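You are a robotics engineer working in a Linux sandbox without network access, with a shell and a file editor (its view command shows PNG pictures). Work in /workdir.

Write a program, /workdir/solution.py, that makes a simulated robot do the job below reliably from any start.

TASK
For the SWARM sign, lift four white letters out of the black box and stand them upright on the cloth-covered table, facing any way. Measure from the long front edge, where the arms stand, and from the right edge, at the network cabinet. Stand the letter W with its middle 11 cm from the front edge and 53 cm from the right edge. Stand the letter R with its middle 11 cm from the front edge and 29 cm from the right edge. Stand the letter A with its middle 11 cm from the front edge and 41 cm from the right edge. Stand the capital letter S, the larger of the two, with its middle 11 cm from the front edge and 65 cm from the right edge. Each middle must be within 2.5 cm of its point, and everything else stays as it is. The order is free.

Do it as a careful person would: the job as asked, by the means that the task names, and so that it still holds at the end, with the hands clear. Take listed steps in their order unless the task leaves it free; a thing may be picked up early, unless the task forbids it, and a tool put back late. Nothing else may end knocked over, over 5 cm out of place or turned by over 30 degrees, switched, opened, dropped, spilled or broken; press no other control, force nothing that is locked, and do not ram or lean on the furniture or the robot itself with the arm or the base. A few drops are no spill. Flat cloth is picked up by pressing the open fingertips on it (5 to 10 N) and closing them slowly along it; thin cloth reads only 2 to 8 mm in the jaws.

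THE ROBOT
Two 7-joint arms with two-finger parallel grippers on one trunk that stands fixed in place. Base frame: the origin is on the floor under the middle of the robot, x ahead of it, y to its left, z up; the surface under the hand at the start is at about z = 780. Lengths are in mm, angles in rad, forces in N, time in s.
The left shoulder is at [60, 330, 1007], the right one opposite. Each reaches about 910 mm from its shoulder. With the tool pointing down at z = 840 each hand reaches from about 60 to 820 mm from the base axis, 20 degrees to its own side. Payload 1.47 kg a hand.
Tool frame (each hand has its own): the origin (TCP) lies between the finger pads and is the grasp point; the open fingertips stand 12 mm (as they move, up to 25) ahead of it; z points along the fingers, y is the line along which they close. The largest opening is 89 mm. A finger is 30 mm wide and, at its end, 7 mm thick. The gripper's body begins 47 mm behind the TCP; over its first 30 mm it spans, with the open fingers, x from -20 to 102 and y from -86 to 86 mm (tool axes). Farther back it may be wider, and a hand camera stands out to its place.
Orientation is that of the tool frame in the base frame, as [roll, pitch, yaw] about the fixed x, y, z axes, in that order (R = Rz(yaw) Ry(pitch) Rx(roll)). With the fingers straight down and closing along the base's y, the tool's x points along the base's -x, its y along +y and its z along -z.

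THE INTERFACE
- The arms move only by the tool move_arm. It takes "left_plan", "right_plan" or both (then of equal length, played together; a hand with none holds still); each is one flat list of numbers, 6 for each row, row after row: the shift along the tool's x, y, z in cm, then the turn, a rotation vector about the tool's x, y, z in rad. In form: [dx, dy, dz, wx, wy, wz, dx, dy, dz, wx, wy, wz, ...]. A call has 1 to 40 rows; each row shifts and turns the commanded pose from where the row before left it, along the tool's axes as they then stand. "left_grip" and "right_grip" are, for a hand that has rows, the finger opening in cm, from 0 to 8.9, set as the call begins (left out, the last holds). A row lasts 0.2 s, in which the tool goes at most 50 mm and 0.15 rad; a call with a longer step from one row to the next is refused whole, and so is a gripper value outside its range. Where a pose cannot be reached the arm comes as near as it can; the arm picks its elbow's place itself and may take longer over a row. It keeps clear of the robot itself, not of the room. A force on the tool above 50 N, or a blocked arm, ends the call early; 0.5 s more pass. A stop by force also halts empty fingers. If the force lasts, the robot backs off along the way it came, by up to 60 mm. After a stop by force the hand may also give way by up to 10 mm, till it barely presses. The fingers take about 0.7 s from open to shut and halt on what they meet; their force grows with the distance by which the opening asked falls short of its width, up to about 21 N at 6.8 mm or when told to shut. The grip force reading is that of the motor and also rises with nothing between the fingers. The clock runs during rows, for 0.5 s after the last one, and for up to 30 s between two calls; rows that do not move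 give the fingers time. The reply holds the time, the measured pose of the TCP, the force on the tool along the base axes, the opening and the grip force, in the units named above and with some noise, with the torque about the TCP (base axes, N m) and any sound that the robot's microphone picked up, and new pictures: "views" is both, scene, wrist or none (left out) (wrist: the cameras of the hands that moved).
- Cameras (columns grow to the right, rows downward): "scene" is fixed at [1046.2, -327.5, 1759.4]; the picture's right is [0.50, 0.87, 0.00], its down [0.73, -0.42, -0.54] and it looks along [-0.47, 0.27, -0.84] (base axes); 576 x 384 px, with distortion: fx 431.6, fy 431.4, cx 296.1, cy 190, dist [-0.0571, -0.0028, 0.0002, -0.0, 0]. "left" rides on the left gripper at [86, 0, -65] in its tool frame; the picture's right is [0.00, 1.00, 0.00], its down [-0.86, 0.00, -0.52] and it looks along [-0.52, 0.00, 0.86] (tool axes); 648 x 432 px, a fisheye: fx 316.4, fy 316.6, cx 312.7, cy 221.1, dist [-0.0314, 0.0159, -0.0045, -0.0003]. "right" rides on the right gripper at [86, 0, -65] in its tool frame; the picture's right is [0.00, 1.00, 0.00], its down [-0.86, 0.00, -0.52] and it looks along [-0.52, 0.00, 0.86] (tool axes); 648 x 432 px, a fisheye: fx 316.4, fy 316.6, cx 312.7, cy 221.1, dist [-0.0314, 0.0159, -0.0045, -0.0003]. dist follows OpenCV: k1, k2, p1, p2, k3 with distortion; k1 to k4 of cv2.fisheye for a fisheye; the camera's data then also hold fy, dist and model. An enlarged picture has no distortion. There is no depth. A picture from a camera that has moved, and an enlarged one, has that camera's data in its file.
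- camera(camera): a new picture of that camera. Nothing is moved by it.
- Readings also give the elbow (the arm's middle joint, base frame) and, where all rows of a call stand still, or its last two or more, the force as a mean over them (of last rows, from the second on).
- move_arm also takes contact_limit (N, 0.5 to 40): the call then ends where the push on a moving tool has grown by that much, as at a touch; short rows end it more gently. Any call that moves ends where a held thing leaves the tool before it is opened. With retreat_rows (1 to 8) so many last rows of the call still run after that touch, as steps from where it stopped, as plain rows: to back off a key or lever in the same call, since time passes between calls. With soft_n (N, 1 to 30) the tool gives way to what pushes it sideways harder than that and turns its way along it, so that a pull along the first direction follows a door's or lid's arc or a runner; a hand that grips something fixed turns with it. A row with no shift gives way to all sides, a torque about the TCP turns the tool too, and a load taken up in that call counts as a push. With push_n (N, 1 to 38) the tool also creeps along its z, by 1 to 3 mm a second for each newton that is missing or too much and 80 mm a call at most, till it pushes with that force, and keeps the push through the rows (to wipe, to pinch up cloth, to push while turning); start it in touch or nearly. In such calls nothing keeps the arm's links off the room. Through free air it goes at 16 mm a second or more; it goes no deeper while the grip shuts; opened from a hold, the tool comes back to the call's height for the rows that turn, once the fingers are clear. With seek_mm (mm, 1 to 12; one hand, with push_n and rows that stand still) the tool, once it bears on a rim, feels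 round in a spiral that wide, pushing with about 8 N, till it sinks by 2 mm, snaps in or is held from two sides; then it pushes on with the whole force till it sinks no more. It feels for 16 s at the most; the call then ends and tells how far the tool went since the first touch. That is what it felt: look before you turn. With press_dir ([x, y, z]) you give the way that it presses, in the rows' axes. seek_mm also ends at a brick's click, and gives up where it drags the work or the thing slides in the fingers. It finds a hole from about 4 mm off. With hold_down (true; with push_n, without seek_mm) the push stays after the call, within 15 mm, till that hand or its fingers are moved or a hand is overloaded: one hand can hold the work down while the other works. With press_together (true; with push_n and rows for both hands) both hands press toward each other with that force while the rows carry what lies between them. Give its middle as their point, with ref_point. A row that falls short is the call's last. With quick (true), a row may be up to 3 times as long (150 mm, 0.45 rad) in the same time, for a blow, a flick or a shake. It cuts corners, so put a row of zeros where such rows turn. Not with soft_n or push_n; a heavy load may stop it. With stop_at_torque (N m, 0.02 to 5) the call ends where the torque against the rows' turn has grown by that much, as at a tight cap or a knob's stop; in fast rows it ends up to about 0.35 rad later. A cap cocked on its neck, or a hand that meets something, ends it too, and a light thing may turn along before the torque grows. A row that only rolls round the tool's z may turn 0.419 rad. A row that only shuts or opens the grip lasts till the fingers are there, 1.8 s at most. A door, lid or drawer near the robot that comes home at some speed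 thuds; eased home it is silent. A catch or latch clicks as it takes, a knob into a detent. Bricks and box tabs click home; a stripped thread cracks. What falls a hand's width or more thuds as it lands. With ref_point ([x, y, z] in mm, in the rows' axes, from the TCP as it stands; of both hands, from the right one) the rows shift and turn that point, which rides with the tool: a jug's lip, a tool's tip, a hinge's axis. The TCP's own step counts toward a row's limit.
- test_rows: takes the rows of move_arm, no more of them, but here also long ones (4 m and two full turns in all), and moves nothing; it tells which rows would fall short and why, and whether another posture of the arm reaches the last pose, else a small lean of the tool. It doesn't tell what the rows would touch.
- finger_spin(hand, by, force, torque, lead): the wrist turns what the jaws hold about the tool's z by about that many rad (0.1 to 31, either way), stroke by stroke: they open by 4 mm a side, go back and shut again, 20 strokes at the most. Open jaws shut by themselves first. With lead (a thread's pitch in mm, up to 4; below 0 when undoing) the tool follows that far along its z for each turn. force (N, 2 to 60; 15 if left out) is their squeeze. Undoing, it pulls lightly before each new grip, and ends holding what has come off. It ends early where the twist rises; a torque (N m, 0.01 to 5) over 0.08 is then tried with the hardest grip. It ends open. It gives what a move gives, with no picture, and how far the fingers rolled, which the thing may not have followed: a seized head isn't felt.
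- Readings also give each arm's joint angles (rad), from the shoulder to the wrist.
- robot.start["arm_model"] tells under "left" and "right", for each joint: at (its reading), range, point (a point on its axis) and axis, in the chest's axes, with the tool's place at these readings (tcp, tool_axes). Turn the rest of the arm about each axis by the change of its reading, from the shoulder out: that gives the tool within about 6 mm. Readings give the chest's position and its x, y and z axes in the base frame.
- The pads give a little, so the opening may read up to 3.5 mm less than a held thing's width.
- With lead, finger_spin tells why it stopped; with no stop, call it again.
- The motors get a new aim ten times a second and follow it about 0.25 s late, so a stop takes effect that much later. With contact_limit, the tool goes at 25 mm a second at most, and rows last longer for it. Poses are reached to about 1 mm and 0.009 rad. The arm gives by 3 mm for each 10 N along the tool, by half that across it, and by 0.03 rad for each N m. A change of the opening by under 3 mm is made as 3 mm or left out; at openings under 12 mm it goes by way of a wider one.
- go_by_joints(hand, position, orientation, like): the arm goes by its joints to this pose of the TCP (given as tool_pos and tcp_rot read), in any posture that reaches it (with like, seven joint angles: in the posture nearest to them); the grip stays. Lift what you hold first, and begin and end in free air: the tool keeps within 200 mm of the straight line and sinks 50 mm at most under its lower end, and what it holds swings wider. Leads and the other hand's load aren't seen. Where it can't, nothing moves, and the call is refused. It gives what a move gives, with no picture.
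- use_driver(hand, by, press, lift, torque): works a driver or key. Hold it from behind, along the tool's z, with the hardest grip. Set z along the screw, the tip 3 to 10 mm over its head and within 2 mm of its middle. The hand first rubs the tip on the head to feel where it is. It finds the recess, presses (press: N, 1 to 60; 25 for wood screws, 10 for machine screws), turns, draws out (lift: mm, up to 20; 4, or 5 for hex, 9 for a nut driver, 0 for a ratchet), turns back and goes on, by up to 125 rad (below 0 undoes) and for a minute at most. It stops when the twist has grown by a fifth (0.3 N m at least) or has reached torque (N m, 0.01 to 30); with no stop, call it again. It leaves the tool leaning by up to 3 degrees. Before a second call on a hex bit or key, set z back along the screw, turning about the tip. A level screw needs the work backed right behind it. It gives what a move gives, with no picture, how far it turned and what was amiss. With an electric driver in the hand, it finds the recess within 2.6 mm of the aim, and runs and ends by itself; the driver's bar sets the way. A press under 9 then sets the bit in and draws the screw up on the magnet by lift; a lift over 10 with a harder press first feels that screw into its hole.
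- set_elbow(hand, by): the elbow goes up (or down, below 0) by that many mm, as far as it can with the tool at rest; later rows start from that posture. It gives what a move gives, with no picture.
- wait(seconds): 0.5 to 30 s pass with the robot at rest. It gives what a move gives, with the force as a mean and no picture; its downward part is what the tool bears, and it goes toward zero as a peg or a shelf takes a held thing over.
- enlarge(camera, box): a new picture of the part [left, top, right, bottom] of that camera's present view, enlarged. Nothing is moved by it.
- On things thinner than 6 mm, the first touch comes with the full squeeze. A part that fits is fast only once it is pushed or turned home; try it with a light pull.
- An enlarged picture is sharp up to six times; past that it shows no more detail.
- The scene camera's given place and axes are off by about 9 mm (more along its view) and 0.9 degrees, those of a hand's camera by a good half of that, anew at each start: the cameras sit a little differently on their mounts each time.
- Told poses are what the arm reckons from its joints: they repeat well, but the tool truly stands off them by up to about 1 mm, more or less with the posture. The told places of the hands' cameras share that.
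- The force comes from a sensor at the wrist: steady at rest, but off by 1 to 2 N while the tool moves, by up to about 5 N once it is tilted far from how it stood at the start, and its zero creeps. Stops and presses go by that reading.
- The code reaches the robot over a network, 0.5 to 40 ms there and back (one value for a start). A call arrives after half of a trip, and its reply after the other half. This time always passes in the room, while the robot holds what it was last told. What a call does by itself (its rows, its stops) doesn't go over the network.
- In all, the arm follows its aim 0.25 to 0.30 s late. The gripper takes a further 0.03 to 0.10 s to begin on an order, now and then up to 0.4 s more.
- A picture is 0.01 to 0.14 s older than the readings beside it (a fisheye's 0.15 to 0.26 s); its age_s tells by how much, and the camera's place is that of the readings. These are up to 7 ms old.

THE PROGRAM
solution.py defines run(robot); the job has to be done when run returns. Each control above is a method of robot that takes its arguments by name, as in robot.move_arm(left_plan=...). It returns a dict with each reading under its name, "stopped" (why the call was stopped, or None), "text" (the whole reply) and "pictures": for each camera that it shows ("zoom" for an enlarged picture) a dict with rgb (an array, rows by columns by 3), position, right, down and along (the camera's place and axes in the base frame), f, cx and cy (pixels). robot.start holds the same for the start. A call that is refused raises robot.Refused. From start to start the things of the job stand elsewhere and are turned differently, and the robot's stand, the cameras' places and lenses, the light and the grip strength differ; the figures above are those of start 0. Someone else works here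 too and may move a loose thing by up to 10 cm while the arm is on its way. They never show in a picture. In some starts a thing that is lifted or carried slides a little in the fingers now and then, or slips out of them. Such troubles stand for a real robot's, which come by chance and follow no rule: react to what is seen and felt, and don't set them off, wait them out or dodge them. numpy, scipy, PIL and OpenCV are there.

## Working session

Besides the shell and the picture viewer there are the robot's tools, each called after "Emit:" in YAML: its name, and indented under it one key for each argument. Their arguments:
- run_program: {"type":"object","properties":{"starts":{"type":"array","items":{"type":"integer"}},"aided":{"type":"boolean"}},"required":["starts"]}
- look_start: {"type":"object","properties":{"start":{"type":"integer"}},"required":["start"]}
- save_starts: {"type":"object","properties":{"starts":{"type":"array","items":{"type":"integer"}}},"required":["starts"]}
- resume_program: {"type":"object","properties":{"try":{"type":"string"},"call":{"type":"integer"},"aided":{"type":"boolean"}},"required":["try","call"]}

Start 0 reads:
time_s: 0.0
left_tool_pos: [436.5, 153.5, 1064.1]
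left_tcp_rot: [-3.142, -0.001, -3.142]
left_wrist_force: [0.0, 0.0, 0.0]
left_moment: [0.0, 0.0, 0.0]
left_gripper_width: 88.8
left_grip_force: 0.0
left_joint angles: [0.7, -0.222, -0.232, 1.99, -0.052, 1.367, -2.658]
left_elbow: [57.1, 349.1, 1304.0]
right_tool_pos: [356.6, -160.5, 1093.5]
right_tcp_rot: [-3.142, 0.002, -3.138]
right_wrist_force: [0.0, 0.0, 0.0]
right_moment: [0.0, 0.0, 0.0]
right_gripper_width: 88.8
right_grip_force: 0.0
right_joint angles: [1.114, -0.522, -0.436, 2.112, -0.215, 1.51, -2.403]
right_elbow: [34.0, -434.1, 1285.0]
chest position: [0.0, -0.2, 1007.1]
chest axes: [[1.0, 0.0, 0.0], [0.0, 1.0, 0.0], [0.0, 0.0, 1.0]]
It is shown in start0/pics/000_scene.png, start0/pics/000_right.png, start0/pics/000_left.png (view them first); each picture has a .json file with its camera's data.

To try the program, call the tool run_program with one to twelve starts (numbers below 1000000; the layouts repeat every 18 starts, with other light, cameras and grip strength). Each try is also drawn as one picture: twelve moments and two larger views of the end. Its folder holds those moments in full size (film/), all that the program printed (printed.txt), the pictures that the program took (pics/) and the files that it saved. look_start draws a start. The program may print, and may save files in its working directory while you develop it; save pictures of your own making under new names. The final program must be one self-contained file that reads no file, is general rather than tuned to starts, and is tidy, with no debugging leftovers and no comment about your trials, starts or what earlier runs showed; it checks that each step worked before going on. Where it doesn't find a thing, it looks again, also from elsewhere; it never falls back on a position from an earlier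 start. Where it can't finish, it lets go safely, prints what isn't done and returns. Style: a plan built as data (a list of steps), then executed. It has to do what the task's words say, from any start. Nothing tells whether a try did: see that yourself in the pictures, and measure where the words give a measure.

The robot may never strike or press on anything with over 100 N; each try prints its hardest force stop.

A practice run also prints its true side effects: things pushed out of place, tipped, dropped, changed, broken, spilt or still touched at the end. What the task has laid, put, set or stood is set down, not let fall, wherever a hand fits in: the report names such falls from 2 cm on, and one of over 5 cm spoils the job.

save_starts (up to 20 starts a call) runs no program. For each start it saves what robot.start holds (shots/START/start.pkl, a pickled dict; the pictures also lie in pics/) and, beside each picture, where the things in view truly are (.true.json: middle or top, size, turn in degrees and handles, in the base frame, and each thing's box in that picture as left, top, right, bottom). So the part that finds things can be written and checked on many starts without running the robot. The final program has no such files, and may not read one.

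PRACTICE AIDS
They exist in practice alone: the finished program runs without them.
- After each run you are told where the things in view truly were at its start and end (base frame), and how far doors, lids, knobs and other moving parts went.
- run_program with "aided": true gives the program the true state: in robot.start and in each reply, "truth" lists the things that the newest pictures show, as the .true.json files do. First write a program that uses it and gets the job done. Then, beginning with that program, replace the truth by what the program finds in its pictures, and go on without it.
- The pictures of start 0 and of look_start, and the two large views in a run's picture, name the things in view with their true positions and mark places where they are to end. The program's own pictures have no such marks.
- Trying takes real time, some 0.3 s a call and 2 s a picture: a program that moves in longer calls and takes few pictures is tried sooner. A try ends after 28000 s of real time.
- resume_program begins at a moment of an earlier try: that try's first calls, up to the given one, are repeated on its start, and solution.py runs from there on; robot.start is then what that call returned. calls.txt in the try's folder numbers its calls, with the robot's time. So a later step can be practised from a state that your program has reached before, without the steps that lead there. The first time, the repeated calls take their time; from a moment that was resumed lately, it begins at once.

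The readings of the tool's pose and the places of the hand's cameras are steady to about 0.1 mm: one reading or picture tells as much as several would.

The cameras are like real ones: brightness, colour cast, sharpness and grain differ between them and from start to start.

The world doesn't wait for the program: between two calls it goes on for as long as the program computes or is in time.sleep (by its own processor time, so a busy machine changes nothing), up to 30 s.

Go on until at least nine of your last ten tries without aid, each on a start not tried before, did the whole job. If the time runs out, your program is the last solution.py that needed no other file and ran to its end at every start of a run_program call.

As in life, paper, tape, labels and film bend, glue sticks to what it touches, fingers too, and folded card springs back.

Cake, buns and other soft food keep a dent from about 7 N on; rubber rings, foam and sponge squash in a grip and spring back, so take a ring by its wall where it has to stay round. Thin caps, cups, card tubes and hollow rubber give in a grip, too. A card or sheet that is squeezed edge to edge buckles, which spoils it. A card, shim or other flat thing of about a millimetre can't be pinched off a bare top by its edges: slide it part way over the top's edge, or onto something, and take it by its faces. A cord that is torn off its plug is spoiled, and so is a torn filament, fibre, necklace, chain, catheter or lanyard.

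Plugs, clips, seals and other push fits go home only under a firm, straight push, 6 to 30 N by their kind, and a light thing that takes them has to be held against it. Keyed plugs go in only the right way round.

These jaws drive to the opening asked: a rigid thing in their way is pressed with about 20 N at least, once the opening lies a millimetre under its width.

```bash
cd /workdir; ls -laR . | head -50; cat start0/pics/*.json; nproc; free -g; python3 -c "import cv2, scipy, numpy; print(cv2.__version__, scipy.__version__, numpy.__version__)"; pip list 2>/dev/null
```

```text
.:
total 16
drwxr-xr-x  4 agent agent 4096 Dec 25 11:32 .
drwxr-xr-x 22 root  root  4096 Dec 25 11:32 ..
drwxr-xr-x  2 agent agent 4096 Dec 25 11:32 pics
drwxr-xr-x  3 agent agent 4096 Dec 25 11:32 start0

./pics:
total 8
drwxr-xr-x 2 agent agent 4096 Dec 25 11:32 .
drwxr-xr-x 4 agent agent 4096 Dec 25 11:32 ..

./start0:
total 12
drwxr-xr-x 3 agent agent 4096 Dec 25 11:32 .
drwxr-xr-x 4 agent agent 4096 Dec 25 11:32 ..
drwxr-xr-x 2 agent agent 4096 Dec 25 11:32 pics

./start0/pics:
total 1032
drwxr-xr-x 2 agent agent   4096 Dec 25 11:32 .
drwxr-xr-x 3 agent agent   4096 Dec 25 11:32 ..
-rw-r--r-- 1 agent agent    269 Jan  1  1970 000_left.json
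-rw-r--r-- 1 agent agent 330655 Jan  1  1970 000_left.png
-rw-r--r-- 1 agent agent    272 Jan  1  1970 000_right.json
-rw-r--r-- 1 agent agent 355631 Jan  1  1970 000_right.png
-rw-r--r-- 1 agent agent    274 Jan  1  1970 000_scene.json
-rw-r--r-- 1 agent agent 347381 Jan  1  1970 000_scene.png
{"position": [349.9, 152.9, 1128.5], "right": [-0.001, 1.0, 0.0024], "down": [0.8554, -0.0004, 0.518], "along": [0.518, 0.0025, -0.8554], "f": 316.4, "cx": 312.7, "cy": 221.1, "fy": 316.6, "dist": [-0.0314, 0.0159, -0.0045, -0.0003], "model": "fisheye", "age_s": 0.225}{"position": [270.2, -160.4, 1158.0], "right": [-0.0045, 1.0, 0.0027], "down": [0.8545, 0.0024, 0.5194], "along": [0.5194, 0.0046, -0.8545], "f": 316.4, "cx": 312.7, "cy": 221.1, "fy": 316.6, "dist": [-0.0314, 0.0159, -0.0045, -0.0003], "model": "fisheye", "age_s": 0.168}{"position": [1046.2, -327.5, 1759.4], "right": [0.4996, 0.8663, 0.0], "down": [0.7269, -0.4193, -0.5439], "along": [-0.4711, 0.2717, -0.8392], "f": 431.6, "cx": 296.1, "cy": 190.0, "fy": 431.4, "dist": [-0.0571, -0.0028, 0.0002, -0.0, 0], "model": "radial", "age_s": 0.049}2
               total        used        free      shared  buff/cache   available
Mem:               3           0           3           0           0           3
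Swap:              0           0           0
4.12.0 1.16.1 2.3.5
```

View /workdir/start0/pics/000_scene.png

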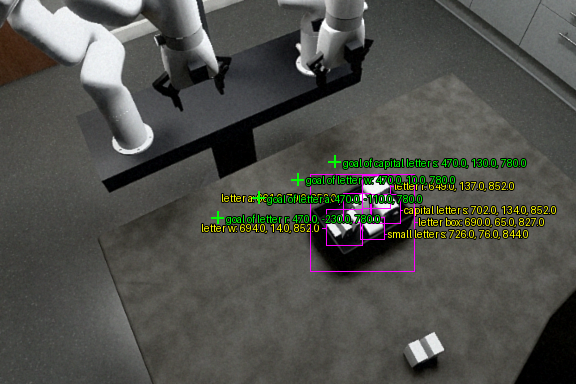

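View /workdir/start0/pics/000_right.png

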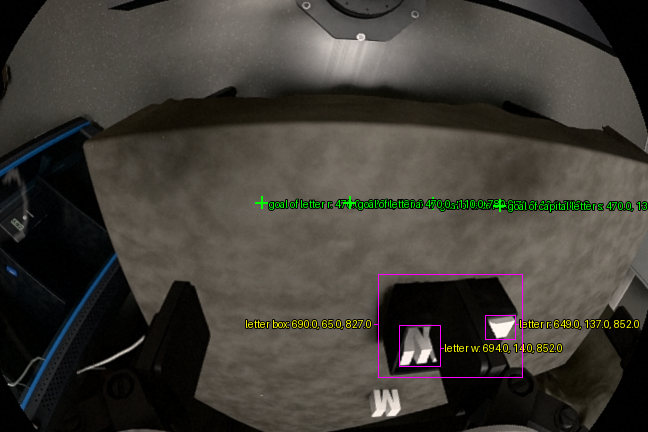

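View /workdir/start0/pics/000_left.png

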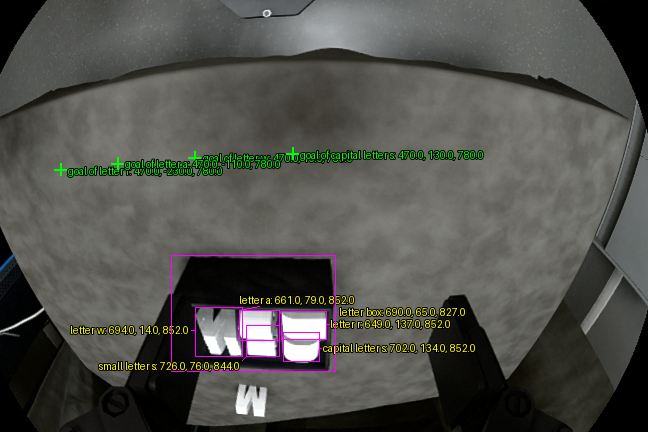

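Emit:
save_starts:
  starts: [0,1,2,3,4,5,6,7,8,9,10,11,12,13,14,15,16,17]

```text
shots/0: start.pkl, pics/000_scene.true.json, pics/000_right.true.json, pics/000_left.true.json
shots/1: start.pkl, pics/000_scene.true.json, pics/000_right.true.json, pics/000_left.true.json
shots/2: start.pkl, pics/000_scene.true.json, pics/000_right.true.json, pics/000_left.true.json
shots/3: start.pkl, pics/000_scene.true.json, pics/000_right.true.json, pics/000_left.true.json
shots/4: start.pkl, pics/000_scene.true.json, pics/000_right.true.json, pics/000_left.true.json
shots/5: start.pkl, pics/000_scene.true.json, pics/000_right.true.json, pics/000_left.true.json
shots/6: start.pkl, pics/000_scene.true.json, pics/000_right.true.json, pics/000_left.true.json
shots/7: start.pkl, pics/000_scene.true.json, pics/000_right.true.json, pics/000_left.true.json
shots/8: start.pkl, pics/000_scene.true.json, pics/000_right.true.json, pics/000_left.true.json
shots/9: start.pkl, pics/000_scene.true.json, pics/000_right.true.json, pics/000_left.true.json
shots/10: start.pkl, pics/000_scene.true.json, pics/000_right.true.json, pics/000_left.true.json
shots/11: start.pkl, pics/000_scene.true.json, pics/000_right.true.json, pics/000_left.true.json
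shots/12: start.pkl, pics/000_scene.true.json, pics/000_right.true.json, pics/000_left.true.json
shots/13: start.pkl, pics/000_scene.true.json, pics/000_right.true.json, pics/000_left.true.json
shots/14: start.pkl, pics/000_scene.true.json, pics/000_right.true.json, pics/000_left.true.json
shots/15: start.pkl, pics/000_scene.true.json, pics/000_right.true.json, pics/000_left.true.json
shots/16: start.pkl, pics/000_scene.true.json, pics/000_right.true.json, pics/000_left.true.json
shots/17: start.pkl, pics/000_scene.true.json, pics/000_right.true.json, pics/000_left.true.json
```

```bash
cd /workdir; ls -R shots/0; cat shots/0/pics/*.true.json; python3 -c "
import pickle
d=pickle.load(open('shots/0/start.pkl','rb'))
for k,v in d.items():
    if k=='pictures':
        for c,p in v.items(): print(c,{a:(b if a!='rgb' else b.shape) for a,b in p.items()})
    else: print(k,':',v)
"
```

```text
shots/0:
pics
start.pkl

shots/0/pics:
000_left.json
000_left.png
000_left.true.json
000_right.json
000_right.png
000_right.true.json
000_scene.json
000_scene.png
000_scene.true.json
{"time_s": 0.0, "things": [{"name": "letter w", "centre": [694.0, 14.0, 852.0], "size": [76.0, 40.0, 60.0], "yaw": -89.0, "tilt": 0, "foot_top_z": [822.0, 882.0], "box": [195, 307, 242, 356]}, {"name": "table's front strip", "top": [509.0, 83.0, 780.0], "size": [1185.0, 288.0], "yaw": -90.0}, {"name": "letter r", "centre": [649.0, 137.0, 852.0], "size": [57.0, 40.0, 60.0], "yaw": -89.0, "tilt": 0, "foot_top_z": [822.0, 882.0], "box": [281, 311, 326, 339]}, {"name": "letter a", "centre": [661.0, 79.0, 852.0], "size": [64.0, 40.0, 60.0], "yaw": 1.0, "tilt": 0, "foot_top_z": [822.0, 882.0], "box": [239, 310, 279, 340]}, {"name": "capital letter s", "centre": [702.0, 134.0, 852.0], "size": [53.0, 40.0, 60.0],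 "yaw": -93.0, "tilt": 0, "foot_top_z": [822.0, 882.0], "box": [283, 332, 319, 361]}, {"name": "letter box", "centre": [690.0, 65.0, 827.0], "size": [221.0, 140.0, 94.0], "yaw": -90.0, "tilt": 0, "foot_top_z": [780.0, 874.0], "box": [171, 255, 335, 371]}, {"name": "small letter s", "centre": [726.0, 76.0, 844.0], "size": [38.0, 40.0, 43.0], "yaw": -2.0, "tilt": 0, "foot_top_z": [822.0, 865.0], "box": [246, 325, 279, 356]}]}{"time_s": 0.0, "things": [{"name": "letter w", "centre": [694.0, 14.0, 852.0], "size": [76.0, 40.0, 60.0], "yaw": -89.0, "tilt": 0, "foot_top_z": [822.0, 882.0], "box": [399, 325, 440, 366]}, {"name": "table's front strip", "top": [509.0, 83.0, 780.0], "size": [1185.0, 288.0], "yaw": -90.0}, {"name": "letter r", "centre": [649.0, 137.0, 852.0], "size": [57.0, 40.0, 60.0], "yaw": -89.0, "tilt": 0, "foot_top_z": [822.0, 882.0], "box": [485, 315, 515, 339]}, {"name": "letter a", "centre": [661.0, 79.0, 852.0], "size": [64.0, 40.0, 60.0], "yaw": 1.0, "tilt": 0, "foot_top_z": [822.0, 882.0]}, {"name": "capital letter s", "centre": [702.0, 134.0, 852.0], "size": [53.0, 40.0, 60.0], "yaw": -93.0, "tilt": 0, "foot_top_z": [822.0, 882.0]}, {"name": "letter box", "centre": [690.0, 65.0, 827.0], "size": [221.0, 140.0, 94.0], "yaw": -90.0, "tilt": 0, "foot_top_z": [780.0, 874.0], "box": [378, 274, 522, 377]}, {"name": "small letter s", "centre": [726.0, 76.0, 844.0], "size": [38.0, 40.0, 43.0], "yaw": -2.0, "tilt": 0, "foot_top_z": [822.0, 865.0]}]}{"time_s": 0.0, "things": [{"name": "letter w", "centre": [694.0, 14.0, 852.0], "size": [76.0, 40.0, 60.0], "yaw": -89.0, "tilt": 0, "foot_top_z": [822.0, 882.0], "box": [326, 209, 362, 245]}, {"name": "table's front strip", "top": [509.0, 83.0, 780.0], "size": [1185.0, 288.0], "yaw": -90.0}, {"name": "letter r", "centre":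 [649.0, 137.0, 852.0], "size": [57.0, 40.0, 60.0], "yaw": -89.0, "tilt": 0, "foot_top_z": [822.0, 882.0], "box": [362, 175, 390, 208]}, {"name": "letter a", "centre": [661.0, 79.0, 852.0], "size": [64.0, 40.0, 60.0], "yaw": 1.0, "tilt": 0, "foot_top_z": [822.0, 882.0], "box": [343, 193, 370, 222]}, {"name": "capital letter s", "centre": [702.0, 134.0, 852.0], "size": [53.0, 40.0, 60.0], "yaw": -93.0, "tilt": 0, "foot_top_z": [822.0, 882.0], "box": [371, 194, 400, 223]}, {"name": "letter box", "centre": [690.0, 65.0, 827.0], "size": [221.0, 140.0, 94.0], "yaw": -90.0, "tilt": 0, "foot_top_z": [780.0, 874.0], "box": [310, 174, 414, 271]}, {"name": "small letter s", "centre": [726.0, 76.0, 844.0], "size": [38.0, 40.0, 43.0], "yaw": -2.0, "tilt": 0, "foot_top_z": [822.0, 865.0], "box": [360, 217, 384, 239]}]}stopped : None
text : time_s: 0.0
left_tool_pos: [436.5, 153.5, 1064.1]
left_tcp_rot: [-3.142, -0.001, -3.142]
left_wrist_force: [0.0, 0.0, 0.0]
left_moment: [0.0, 0.0, 0.0]
left_gripper_width: 88.8
left_grip_force: 0.0
left_joint angles: [0.7, -0.222, -0.232, 1.99, -0.052, 1.367, -2.658]
left_elbow: [57.1, 349.1, 1304.0]
right_tool_pos: [356.6, -160.5, 1093.5]
right_tcp_rot: [-3.142, 0.002, -3.138]
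right_wrist_force: [0.0, 0.0, 0.0]
right_moment: [0.0, 0.0, 0.0]
right_gripper_width: 88.8
right_grip_force: 0.0
right_joint angles: [1.114, -0.522, -0.436, 2.112, -0.215, 1.51, -2.403]
right_elbow: [34.0, -434.1, 1285.0]
chest position: [0.0, -0.2, 1007.1]
chest axes: [[1.0, 0.0, 0.0], [0.0, 1.0, 0.0], [0.0, 0.0, 1.0]]
time_s : 0.0
left_tool_pos : [436.5, 153.5, 1064.1]
left_tcp_rot : [-3.142, -0.001, -3.142]
left_wrist_force : [0.0, 0.0, 0.0]
left_moment : [0.0, 0.0, 0.0]
left_gripper_width : 88.8
left_grip_force : 0.0
left_joint angles : [0.7, -0.222, -0.232, 1.99, -0.052, 1.367, -2.658]
left_elbow : [57.1, 349.1, 1304.0]
right_tool_pos : [356.6, -160.5, 1093.5]
right_tcp_rot : [-3.142, 0.002, -3.138]
right_wrist_force : [0.0, 0.0, 0.0]
right_moment : [0.0, 0.0, 0.0]
right_gripper_width : 88.8
right_grip_force : 0.0
right_joint angles : [1.114, -0.522, -0.436, 2.112, -0.215, 1.51, -2.403]
right_elbow : [34.0, -434.1, 1285.0]
chest position : [0.0, -0.2, 1007.1]
chest axes : [[1.0, 0.0, 0.0], [0.0, 1.0, 0.0], [0.0, 0.0, 1.0]]
scene {'position': array([1046.2, -327.5, 1759.4]), 'right': array([0.4996, 0.8663, 0.    ]), 'down': array([ 0.7269, -0.4193, -0.5439]), 'along': array([-0.4711,  0.2717, -0.8392]), 'f': 431.6, 'cx': 296.1, 'cy': 190.0, 'fy': 431.4, 'dist': array([-0.0571, -0.0028,  0.0002, -0.    ,  0.    ]), 'model': 'radial', 'age_s': 0.049, 'rgb': (384, 576, 3)}
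right {'position': array([ 270.2, -160.4, 1158. ]), 'right': array([-0.0045,  1.    ,  0.0027]), 'down': array([0.8545, 0.0024, 0.5194]), 'along': array([ 0.5194,  0.0046, -0.8545]), 'f': 316.4, 'cx': 312.7, 'cy': 221.1, 'fy': 316.6, 'dist': array([-0.0314,  0.0159, -0.0045, -0.0003]), 'model': 'fisheye', 'age_s': 0.168, 'rgb': (432, 648, 3)}
left {'position': array([ 349.9,  152.9, 1128.5]), 'right': array([-0.001 ,  1.    ,  0.0024]), 'down': array([ 8.554e-01, -4.000e-04,  5.180e-01]), 'along': array([ 0.518 ,  0.0025, -0.8554]), 'f': 316.4, 'cx': 312.7, 'cy': 221.1, 'fy': 316.6, 'dist': array([-0.0314,  0.0159, -0.0045, -0.0003]), 'model': 'fisheye', 'age_s': 0.225, 'rgb': (432, 648, 3)}
arm_model : {'left': {'at': [0.70023, -0.22183, -0.2323, 1.99037, -0.05184, 1.36747, -2.65761], 'range': [[-3.05433, 3.05433], [-2.02458, 2.05949], [-3.05433, 3.05433], [-0.05236, 3.15905], [-3.05433, 3.05433], [-1.65806, 3.10669], [-3.05433, 3.05433]], 'point': [[60.0, 330.0, 0.0], [60.0, 330.0, 0.0], [10.7, 371.5, 285.8], [56.6, 348.7, 297.1], [369.2, 188.9, 303.7], [369.2, 188.9, 303.7], [436.5, 153.5, 206.8]], 'axis': [[0.0, 0.0, -1.0], [0.6443, 0.7647, 0.0], [0.1683, -0.1418, -0.9755], [0.4553, 0.8889, -0.0507], [-0.867, 0.4556, 0.2018], [0.4652, 0.8852, 0.0], [-0.0002, 0.0, 1.0]], 'slides': [False, False, False, False, False, False, False], 'tcp': [436.5, 153.5, 57.0], 'tool_axes': [[-1.0, -0.0002, -0.0002], [-0.0002, 1.0, 0.0], [0.0002, 0.0, -1.0]]}, 'right': {'at': [1.11352, -0.52203, -0.43686, 2.11185, -0.21398, 1.51023, -2.40314], 'range': [[-3.05433, 3.05433], [-2.02458, 2.05949], [-3.05433, 3.05433], [-0.05236, 3.15905], [-3.05433, 3.05433], [-1.65806, 3.10669], [-3.05433, 3.05433]], 'point': [[60.0, -330.0, 0.0], [60.0, -330.0, 0.0], [-4.5, -461.1, 254.0], [33.6, -433.9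, 277.7], [300.1, -212.0, 333.1], [300.1, -212.0, 333.1], [356.3, -160.6, 236.2]], 'axis': [[0.0, 0.0, 1.0], [-0.8973, 0.4415, 0.0], [-0.2202, -0.4475, 0.8668], [-0.6511, 0.7291, 0.211], [0.736, 0.6744, -0.0591], [-0.6756, 0.7373, -0.0011], [0.0018, 0.0002, -1.0]], 'slides': [False, False, False, False, False, False, False], 'tcp': [356.6, -160.6, 86.4], 'tool_axes': [[-1.0, -0.0033, -0.0018], [-0.0033, 1.0, 0.0002], [0.0018, 0.0002, -1.0]]}}
```

```bash
cd /workdir; python3 -c "
import json,pickle
for s in range(18):
    d=pickle.load(open(f'shots/{s}/start.pkl','rb'))
    print('==',s,d['left_tool_pos'],d['right_tool_pos'],d['chest position'], d['pictures']['scene']['position'])
    seen={}
    for c in ['scene','left','right']:
        for t in json.load(open(f'shots/{s}/pics/000_{c}.true.json'))['things']:
            seen[t['name']]=t
    for n in sorted(seen):
        t=seen[n]; print('   ',n,t.get('centre',t.get('top')),t['size'],t['yaw'],t.get('tilt'),t.get('foot_top_z'))
"
python3 -c "
import cv2,numpy as np
for c in ['scene','left','right']:
  for k in range(2):
    ims=[cv2.imread(f'/workdir/shots/{s}/pics/000_{c}.png') for s in range(9*k,9*k+9)]
    cv2.imwrite(f'/tmp/m_{c}{k}.png',np.vstack([np.hstack(ims[3*i:3*i+3]) for i in range(3)]))
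"
```

```text
== 0 [436.5, 153.5, 1064.1] [356.6, -160.5, 1093.5] [0.0, -0.2, 1007.1] [1046.2 -327.5 1759.4]
    capital letter s [702.0, 134.0, 852.0] [53.0, 40.0, 60.0] -93.0 0 [822.0, 882.0]
    letter a [661.0, 79.0, 852.0] [64.0, 40.0, 60.0] 1.0 0 [822.0, 882.0]
    letter box [690.0, 65.0, 827.0] [221.0, 140.0, 94.0] -90.0 0 [780.0, 874.0]
    letter r [649.0, 137.0, 852.0] [57.0, 40.0, 60.0] -89.0 0 [822.0, 882.0]
    letter w [694.0, 14.0, 852.0] [76.0, 40.0, 60.0] -89.0 0 [822.0, 882.0]
    small letter s [726.0, 76.0, 844.0] [38.0, 40.0, 43.0] -2.0 0 [822.0, 865.0]
    table's front strip [509.0, 83.0, 780.0] [1185.0, 288.0] -90.0 None None
== 1 [448.2, 116.0, 1037.0] [449.5, -274.6, 1036.8] [-0.1, -0.1, 1007.2] [1140.4 -220.6 1733.9]
    capital letter s [702.0, -22.0, 852.0] [53.0, 40.0, 60.0] -93.0 0 [822.0, 882.0]
    letter a [661.0, -77.0, 852.0] [64.0, 40.0, 60.0] 1.0 0 [822.0, 882.0]
    letter box [690.0, -91.0, 827.0] [221.0, 140.0, 94.0] -90.0 0 [780.0, 874.0]
    letter r [649.0, -19.0, 852.0] [57.0, 40.0, 60.0] -89.0 0 [822.0, 882.0]
    letter w [694.0, -142.0, 852.0] [76.0, 40.0, 60.0] -89.0 0 [822.0, 882.0]
    small letter s [726.0, -80.0, 844.0] [38.0, 40.0, 43.0] -2.0 0 [822.0, 865.0]
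    table's front strip [509.0, 82.0, 780.0] [1185.0, 288.0] -90.0 None None
== 2 [374.3, 114.0, 1068.9] [413.9, -206.9, 1044.2] [-0.1, -0.3, 1006.9] [ 776.1  683.  1766.5]
    capital letter s [652.0, -57.0, 852.0] [53.0, 40.0, 60.0] -93.0 0 [822.0, 882.0]
    letter a [611.0, -112.0, 852.0] [64.0, 40.0, 60.0] 1.0 0 [822.0, 882.0]
    letter box [640.0, -126.0, 827.0] [221.0, 140.0, 94.0] -90.0 0 [780.0, 874.0]
    letter r [599.0, -54.0, 852.0] [57.0, 40.0, 60.0] -89.0 0 [822.0, 882.0]
    letter w [644.0, -177.0, 852.0] [76.0, 40.0, 60.0] -89.0 0 [822.0, 882.0]
    small letter s [676.0, -115.0, 844.0] [38.0, 40.0, 43.0] -2.0 0 [822.0, 865.0]
    table's front strip [459.0, 82.0, 780.0] [1185.0, 288.0] -90.0 None None
== 3 [391.7, 246.2, 1097.7] [439.7, -144.1, 1051.6] [-0.1, -0.1, 1007.1] [1379.9 -182.9 1462.8]
    capital letter s [702.0, 207.0, 852.0] [53.0, 40.0, 60.0] -93.0 0 [822.0, 882.0]
    letter a [661.0, 152.0, 852.0] [64.0, 40.0, 60.0] 1.0 0 [822.0, 882.0]
    letter box [690.0, 138.0, 827.0] [221.0, 140.0, 94.0] -90.0 0 [780.0, 874.0]
    letter r [649.0, 210.0, 852.0] [57.0, 40.0, 60.0] -89.0 0 [822.0, 882.0]
    letter w [694.0, 87.0, 852.0] [76.0, 40.0, 60.0] -89.0 0 [822.0, 882.0]
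    small letter s [726.0, 149.0, 844.0] [38.0, 40.0, 43.0] -2.0 0 [822.0, 865.0]
    table's front strip [509.0, 82.0, 780.0] [1185.0, 288.0] -90.0 None None
== 4 [388.3, 51.5, 1097.9] [395.4, -240.7, 1095.1] [0.1, 0.2, 1007.0] [ 839.2  809.7 1650.3]
    capital letter s [702.0, -112.0, 852.0] [53.0, 40.0, 60.0] -93.0 0 [822.0, 882.0]
    letter a [661.0, -167.0, 852.0] [64.0, 40.0, 60.0] 1.0 0 [822.0, 882.0]
    letter box [690.0, -181.0, 827.0] [221.0, 140.0, 94.0] -90.0 0 [780.0, 874.0]
    letter r [649.0, -109.0, 852.0] [57.0, 40.0, 60.0] -89.0 0 [822.0, 882.0]
    letter w [694.0, -232.0, 852.0] [76.0, 40.0, 60.0] -89.0 0 [822.0, 882.0]
    small letter s [726.0, -170.0, 844.0] [38.0, 40.0, 43.0] -2.0 0 [822.0, 865.0]
    table's front strip [509.0, 82.0, 780.0] [1185.0, 288.0] -90.0 None None
== 5 [462.9, 264.8, 1008.4] [449.6, -110.3, 992.0] [-0.1, 0.0, 1007.1] [ 956.8 -387.2 1754.4]
    capital letter s [652.0, 185.0, 852.0] [53.0, 40.0, 60.0] -93.0 0 [822.0, 882.0]
    letter a [611.0, 130.0, 852.0] [64.0, 40.0, 60.0] 1.0 0 [822.0, 882.0]
    letter box [640.0, 116.0, 827.0] [221.0, 140.0, 94.0] -90.0 0 [780.0, 874.0]
    letter r [599.0, 188.0, 852.0] [57.0, 40.0, 60.0] -89.0 0 [822.0, 882.0]
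    letter w [644.0, 65.0, 852.0] [76.0, 40.0, 60.0] -89.0 0 [822.0, 882.0]
    small letter s [676.0, 127.0, 844.0] [38.0, 40.0, 43.0] -2.0 0 [822.0, 865.0]
    table's front strip [459.0, 82.0, 780.0] [1185.0, 288.0] -90.0 None None
== 6 [447.6, 335.0, 1014.2] [385.4, -70.7, 1058.0] [-0.3, -0.1, 1007.2] [ 335.3 -708.1 1535. ]
    capital letter s [702.0, 192.0, 852.0] [53.0, 40.0, 60.0] -93.0 0 [822.0, 882.0]
    letter a [661.0, 137.0, 852.0] [64.0, 40.0, 60.0] 1.0 0 [822.0, 882.0]
    letter box [690.0, 123.0, 827.0] [221.0, 140.0, 94.0] -90.0 0 [780.0, 874.0]
    letter r [649.0, 195.0, 852.0] [57.0, 40.0, 60.0] -89.0 0 [822.0, 882.0]
    letter w [694.0, 72.0, 852.0] [76.0, 40.0, 60.0] -89.0 0 [822.0, 882.0]
    small letter s [726.0, 134.0, 844.0] [38.0, 40.0, 43.0] -2.0 0 [822.0, 865.0]
    table's front strip [509.0, 182.0, 780.0] [1185.0, 288.0] -90.0 None None
== 7 [422.3, 189.2, 1008.9] [434.3, -158.9, 1022.7] [-0.1, -0.1, 1007.0] [1205.2  370.8 1677.7]
    capital letter s [601.0, 63.0, 852.0] [53.0, 40.0, 60.0] -93.0 0 [822.0, 882.0]
    letter a [560.0, 8.0, 852.0] [64.0, 40.0, 60.0] 1.0 0 [822.0, 882.0]
    letter box [589.0, -6.0, 827.0] [221.0, 140.0, 94.0] -90.0 0 [780.0, 874.0]
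    letter r [548.0, 66.0, 852.0] [57.0, 40.0, 60.0] -89.0 0 [822.0, 882.0]
    letter w [593.0, -57.0, 852.0] [76.0, 40.0, 60.0] -89.0 0 [822.0, 882.0]
    small letter s [625.0, 5.0, 844.0] [38.0, 40.0, 43.0] -2.0 0 [822.0, 865.0]
    table's front strip [509.0, 132.0, 780.0] [1185.0, 288.0] -90.0 None None
== 8 [445.7, 125.3, 1028.6] [435.1, -260.1, 1063.7] [-0.0, 0.0, 1007.0] [1051.4 -509.5 1588.3]
    capital letter s [702.0, -60.0, 852.0] [53.0, 40.0, 60.0] -93.0 0 [822.0, 882.0]
    letter a [661.0, -115.0, 852.0] [64.0, 40.0, 60.0] 1.0 0 [822.0, 882.0]
    letter box [690.0, -129.0, 827.0] [221.0, 140.0, 94.0] -90.0 0 [780.0, 874.0]
    letter r [649.0, -57.0, 852.0] [57.0, 40.0, 60.0] -89.0 0 [822.0, 882.0]
    letter w [694.0, -180.0, 852.0] [76.0, 40.0, 60.0] -89.0 0 [822.0, 882.0]
    small letter s [726.0, -118.0, 844.0] [38.0, 40.0, 43.0] -2.0 0 [822.0, 865.0]
    table's front strip [509.0, 132.0, 780.0] [1185.0, 288.0] -90.0 None None
== 9 [375.7, 110.7, 1063.9] [383.7, -258.5, 1083.3] [0.0, -0.1, 1006.8] [ 976.1 -353.6 1792.1]
    capital letter s [702.0, -130.0, 852.0] [53.0, 40.0, 60.0] -93.0 0 [822.0, 882.0]
    letter a [661.0, -185.0, 852.0] [64.0, 40.0, 60.0] 1.0 0 [822.0, 882.0]
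    letter box [690.0, -199.0, 827.0] [221.0, 140.0, 94.0] -90.0 0 [780.0, 874.0]
    letter r [649.0, -127.0, 852.0] [57.0, 40.0, 60.0] -89.0 0 [822.0, 882.0]
    letter w [694.0, -250.0, 852.0] [76.0, 40.0, 60.0] -89.0 0 [822.0, 882.0]
    small letter s [726.0, -188.0, 844.0] [38.0, 40.0, 43.0] -2.0 0 [822.0, 865.0]
    table's front strip [509.0, 82.0, 780.0] [1185.0, 288.0] -90.0 None None
== 10 [360.2, 290.9, 1097.7] [453.2, -94.9, 1028.2] [-0.2, -0.2, 1007.0] [1013.2 -113.  1791.8]
    capital letter s [652.0, 295.0, 852.0] [53.0, 40.0, 60.0] -93.0 0 [822.0, 882.0]
    letter a [611.0, 240.0, 852.0] [64.0, 40.0, 60.0] 1.0 0 [822.0, 882.0]
    letter box [640.0, 226.0, 827.0] [221.0, 140.0, 94.0] -90.0 0 [780.0, 874.0]
    letter r [599.0, 298.0, 852.0] [57.0, 40.0, 60.0] -89.0 0 [822.0, 882.0]
    letter w [644.0, 175.0, 852.0] [76.0, 40.0, 60.0] -89.0 0 [822.0, 882.0]
    small letter s [676.0, 237.0, 844.0] [38.0, 40.0, 43.0] -2.0 0 [822.0, 865.0]
    table's front strip [459.0, 183.0, 780.0] [1185.0, 288.0] -90.0 None None
== 11 [385.2, 257.0, 1059.3] [458.6, -64.7, 1001.0] [-0.1, 0.0, 1007.0] [ 869.6 -707.9 2028.3]
    capital letter s [702.0, 256.0, 852.0] [53.0, 40.0, 60.0] -93.0 0 [822.0, 882.0]
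    letter a [661.0, 201.0, 852.0] [64.0, 40.0, 60.0] 1.0 0 [822.0, 882.0]
    letter box [690.0, 187.0, 827.0] [221.0, 140.0, 94.0] -90.0 0 [780.0, 874.0]
    letter r [649.0, 259.0, 852.0] [57.0, 40.0, 60.0] -89.0 0 [822.0, 882.0]
    letter w [694.0, 136.0, 852.0] [76.0, 40.0, 60.0] -89.0 0 [822.0, 882.0]
    small letter s [726.0, 198.0, 844.0] [38.0, 40.0, 43.0] -2.0 0 [822.0, 865.0]
    table's front strip [509.0, 132.0, 780.0] [1185.0, 288.0] -90.0 None None
== 12 [430.9, 169.6, 1040.0] [373.5, -116.8, 1075.9] [0.1, 0.0, 1007.1] [ 897.8  582.8 1800.3]
    capital letter s [652.0, 120.0, 852.0] [53.0, 40.0, 60.0] -93.0 0 [822.0, 882.0]
    letter a [611.0, 65.0, 852.0] [64.0, 40.0, 60.0] 1.0 0 [822.0, 882.0]
    letter box [640.0, 51.0, 827.0] [221.0, 140.0, 94.0] -90.0 0 [780.0, 874.0]
    letter r [599.0, 123.0, 852.0] [57.0, 40.0, 60.0] -89.0 0 [822.0, 882.0]
    letter w [644.0, 0.0, 852.0] [76.0, 40.0, 60.0] -89.0 0 [822.0, 882.0]
    small letter s [676.0, 62.0, 844.0] [38.0, 40.0, 43.0] -2.0 0 [822.0, 865.0]
    table's front strip [459.0, 132.0, 780.0] [1185.0, 288.0] -90.0 None None
== 13 [387.1, 58.6, 1074.0] [433.3, -274.5, 994.3] [0.1, 0.1, 1007.0] [ 562.4  862.5 1682.6]
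    capital letter s [702.0, -100.0, 852.0] [53.0, 40.0, 60.0] -93.0 0 [822.0, 882.0]
    letter a [661.0, -155.0, 852.0] [64.0, 40.0, 60.0] 1.0 0 [822.0, 882.0]
    letter box [690.0, -169.0, 827.0] [221.0, 140.0, 94.0] -90.0 0 [780.0, 874.0]
    letter r [649.0, -97.0, 852.0] [57.0, 40.0, 60.0] -89.0 0 [822.0, 882.0]
    letter w [694.0, -220.0, 852.0] [76.0, 40.0, 60.0] -89.0 0 [822.0, 882.0]
    small letter s [726.0, -158.0, 844.0] [38.0, 40.0, 43.0] -2.0 0 [822.0, 865.0]
    table's front strip [509.0, 82.0, 780.0] [1185.0, 288.0] -90.0 None None
== 14 [446.8, 118.4, 1010.9] [442.2, -232.7, 1081.9] [-0.0, -0.1, 1007.0] [1125.7  351.2 1772.9]
    capital letter s [702.0, -32.0, 852.0] [53.0, 40.0, 60.0] -93.0 0 [822.0, 882.0]
    letter a [661.0, -87.0, 852.0] [64.0, 40.0, 60.0] 1.0 0 [822.0, 882.0]
    letter box [690.0, -101.0, 827.0] [221.0, 140.0, 94.0] -90.0 0 [780.0, 874.0]
    letter r [649.0, -29.0, 852.0] [57.0, 40.0, 60.0] -89.0 0 [822.0, 882.0]
    letter w [694.0, -152.0, 852.0] [76.0, 40.0, 60.0] -89.0 0 [822.0, 882.0]
    small letter s [726.0, -90.0, 844.0] [38.0, 40.0, 43.0] -2.0 0 [822.0, 865.0]
    table's front strip [509.0, 132.0, 780.0] [1185.0, 288.0] -90.0 None None
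== 15 [371.9, 275.2, 1098.1] [442.7, -137.6, 1048.3] [0.0, 0.1, 1007.1] [ 851.7 -383.7 1811.5]
    capital letter s [702.0, 229.0, 852.0] [53.0, 40.0, 60.0] -93.0 0 [822.0, 882.0]
    letter a [661.0, 174.0, 852.0] [64.0, 40.0, 60.0] 1.0 0 [822.0, 882.0]
    letter box [690.0, 160.0, 827.0] [221.0, 140.0, 94.0] -90.0 0 [780.0, 874.0]
    letter r [649.0, 232.0, 852.0] [57.0, 40.0, 60.0] -89.0 0 [822.0, 882.0]
    letter w [694.0, 109.0, 852.0] [76.0, 40.0, 60.0] -89.0 0 [822.0, 882.0]
    small letter s [726.0, 171.0, 844.0] [38.0, 40.0, 43.0] -2.0 0 [822.0, 865.0]
    table's front strip [509.0, 132.0, 780.0] [1185.0, 288.0] -90.0 None None
== 16 [371.4, 124.3, 1077.0] [431.8, -269.4, 1098.0] [-0.0, 0.1, 1006.9] [ 705.9  747.5 1743.4]
    capital letter s [700.0, 13.0, 852.0] [53.0, 40.0, 60.0] -93.0 0 [822.0, 882.0]
    letter a [659.0, -42.0, 852.0] [64.0, 40.0, 60.0] 1.0 0 [822.0, 882.0]
    letter box [688.0, -56.0, 827.0] [221.0, 140.0, 94.0] -90.0 0 [780.0, 874.0]
    letter r [647.0, 16.0, 852.0] [57.0, 40.0, 60.0] -89.0 0 [822.0, 882.0]
    letter w [692.0, -107.0, 852.0] [76.0, 40.0, 60.0] -89.0 0 [822.0, 882.0]
    small letter s [724.0, -45.0, 844.0] [38.0, 40.0, 43.0] -2.0 0 [822.0, 865.0]
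    table's front strip [459.0, 82.0, 780.0] [1185.0, 288.0] -90.0 None None
== 17 [483.9, 227.1, 999.8] [444.0, -130.2, 1059.5] [-0.1, -0.0, 1006.8] [1175.8  419.2 1687.5]
    capital letter s [683.0, 113.0, 852.0] [53.0, 40.0, 60.0] -93.0 0 [822.0, 882.0]
    letter a [642.0, 58.0, 852.0] [64.0, 40.0, 60.0] 1.0 0 [822.0, 882.0]
    letter box [671.0, 44.0, 827.0] [221.0, 140.0, 94.0] -90.0 0 [780.0, 874.0]
    letter r [630.0, 116.0, 852.0] [57.0, 40.0, 60.0] -89.0 0 [822.0, 882.0]
    letter w [675.0, -7.0, 852.0] [76.0, 40.0, 60.0] -89.0 0 [822.0, 882.0]
    small letter s [707.0, 55.0, 844.0] [38.0, 40.0, 43.0] -2.0 0 [822.0, 865.0]
    table's front strip [459.0, 183.0, 780.0] [1185.0, 288.0] -90.0 None None
```

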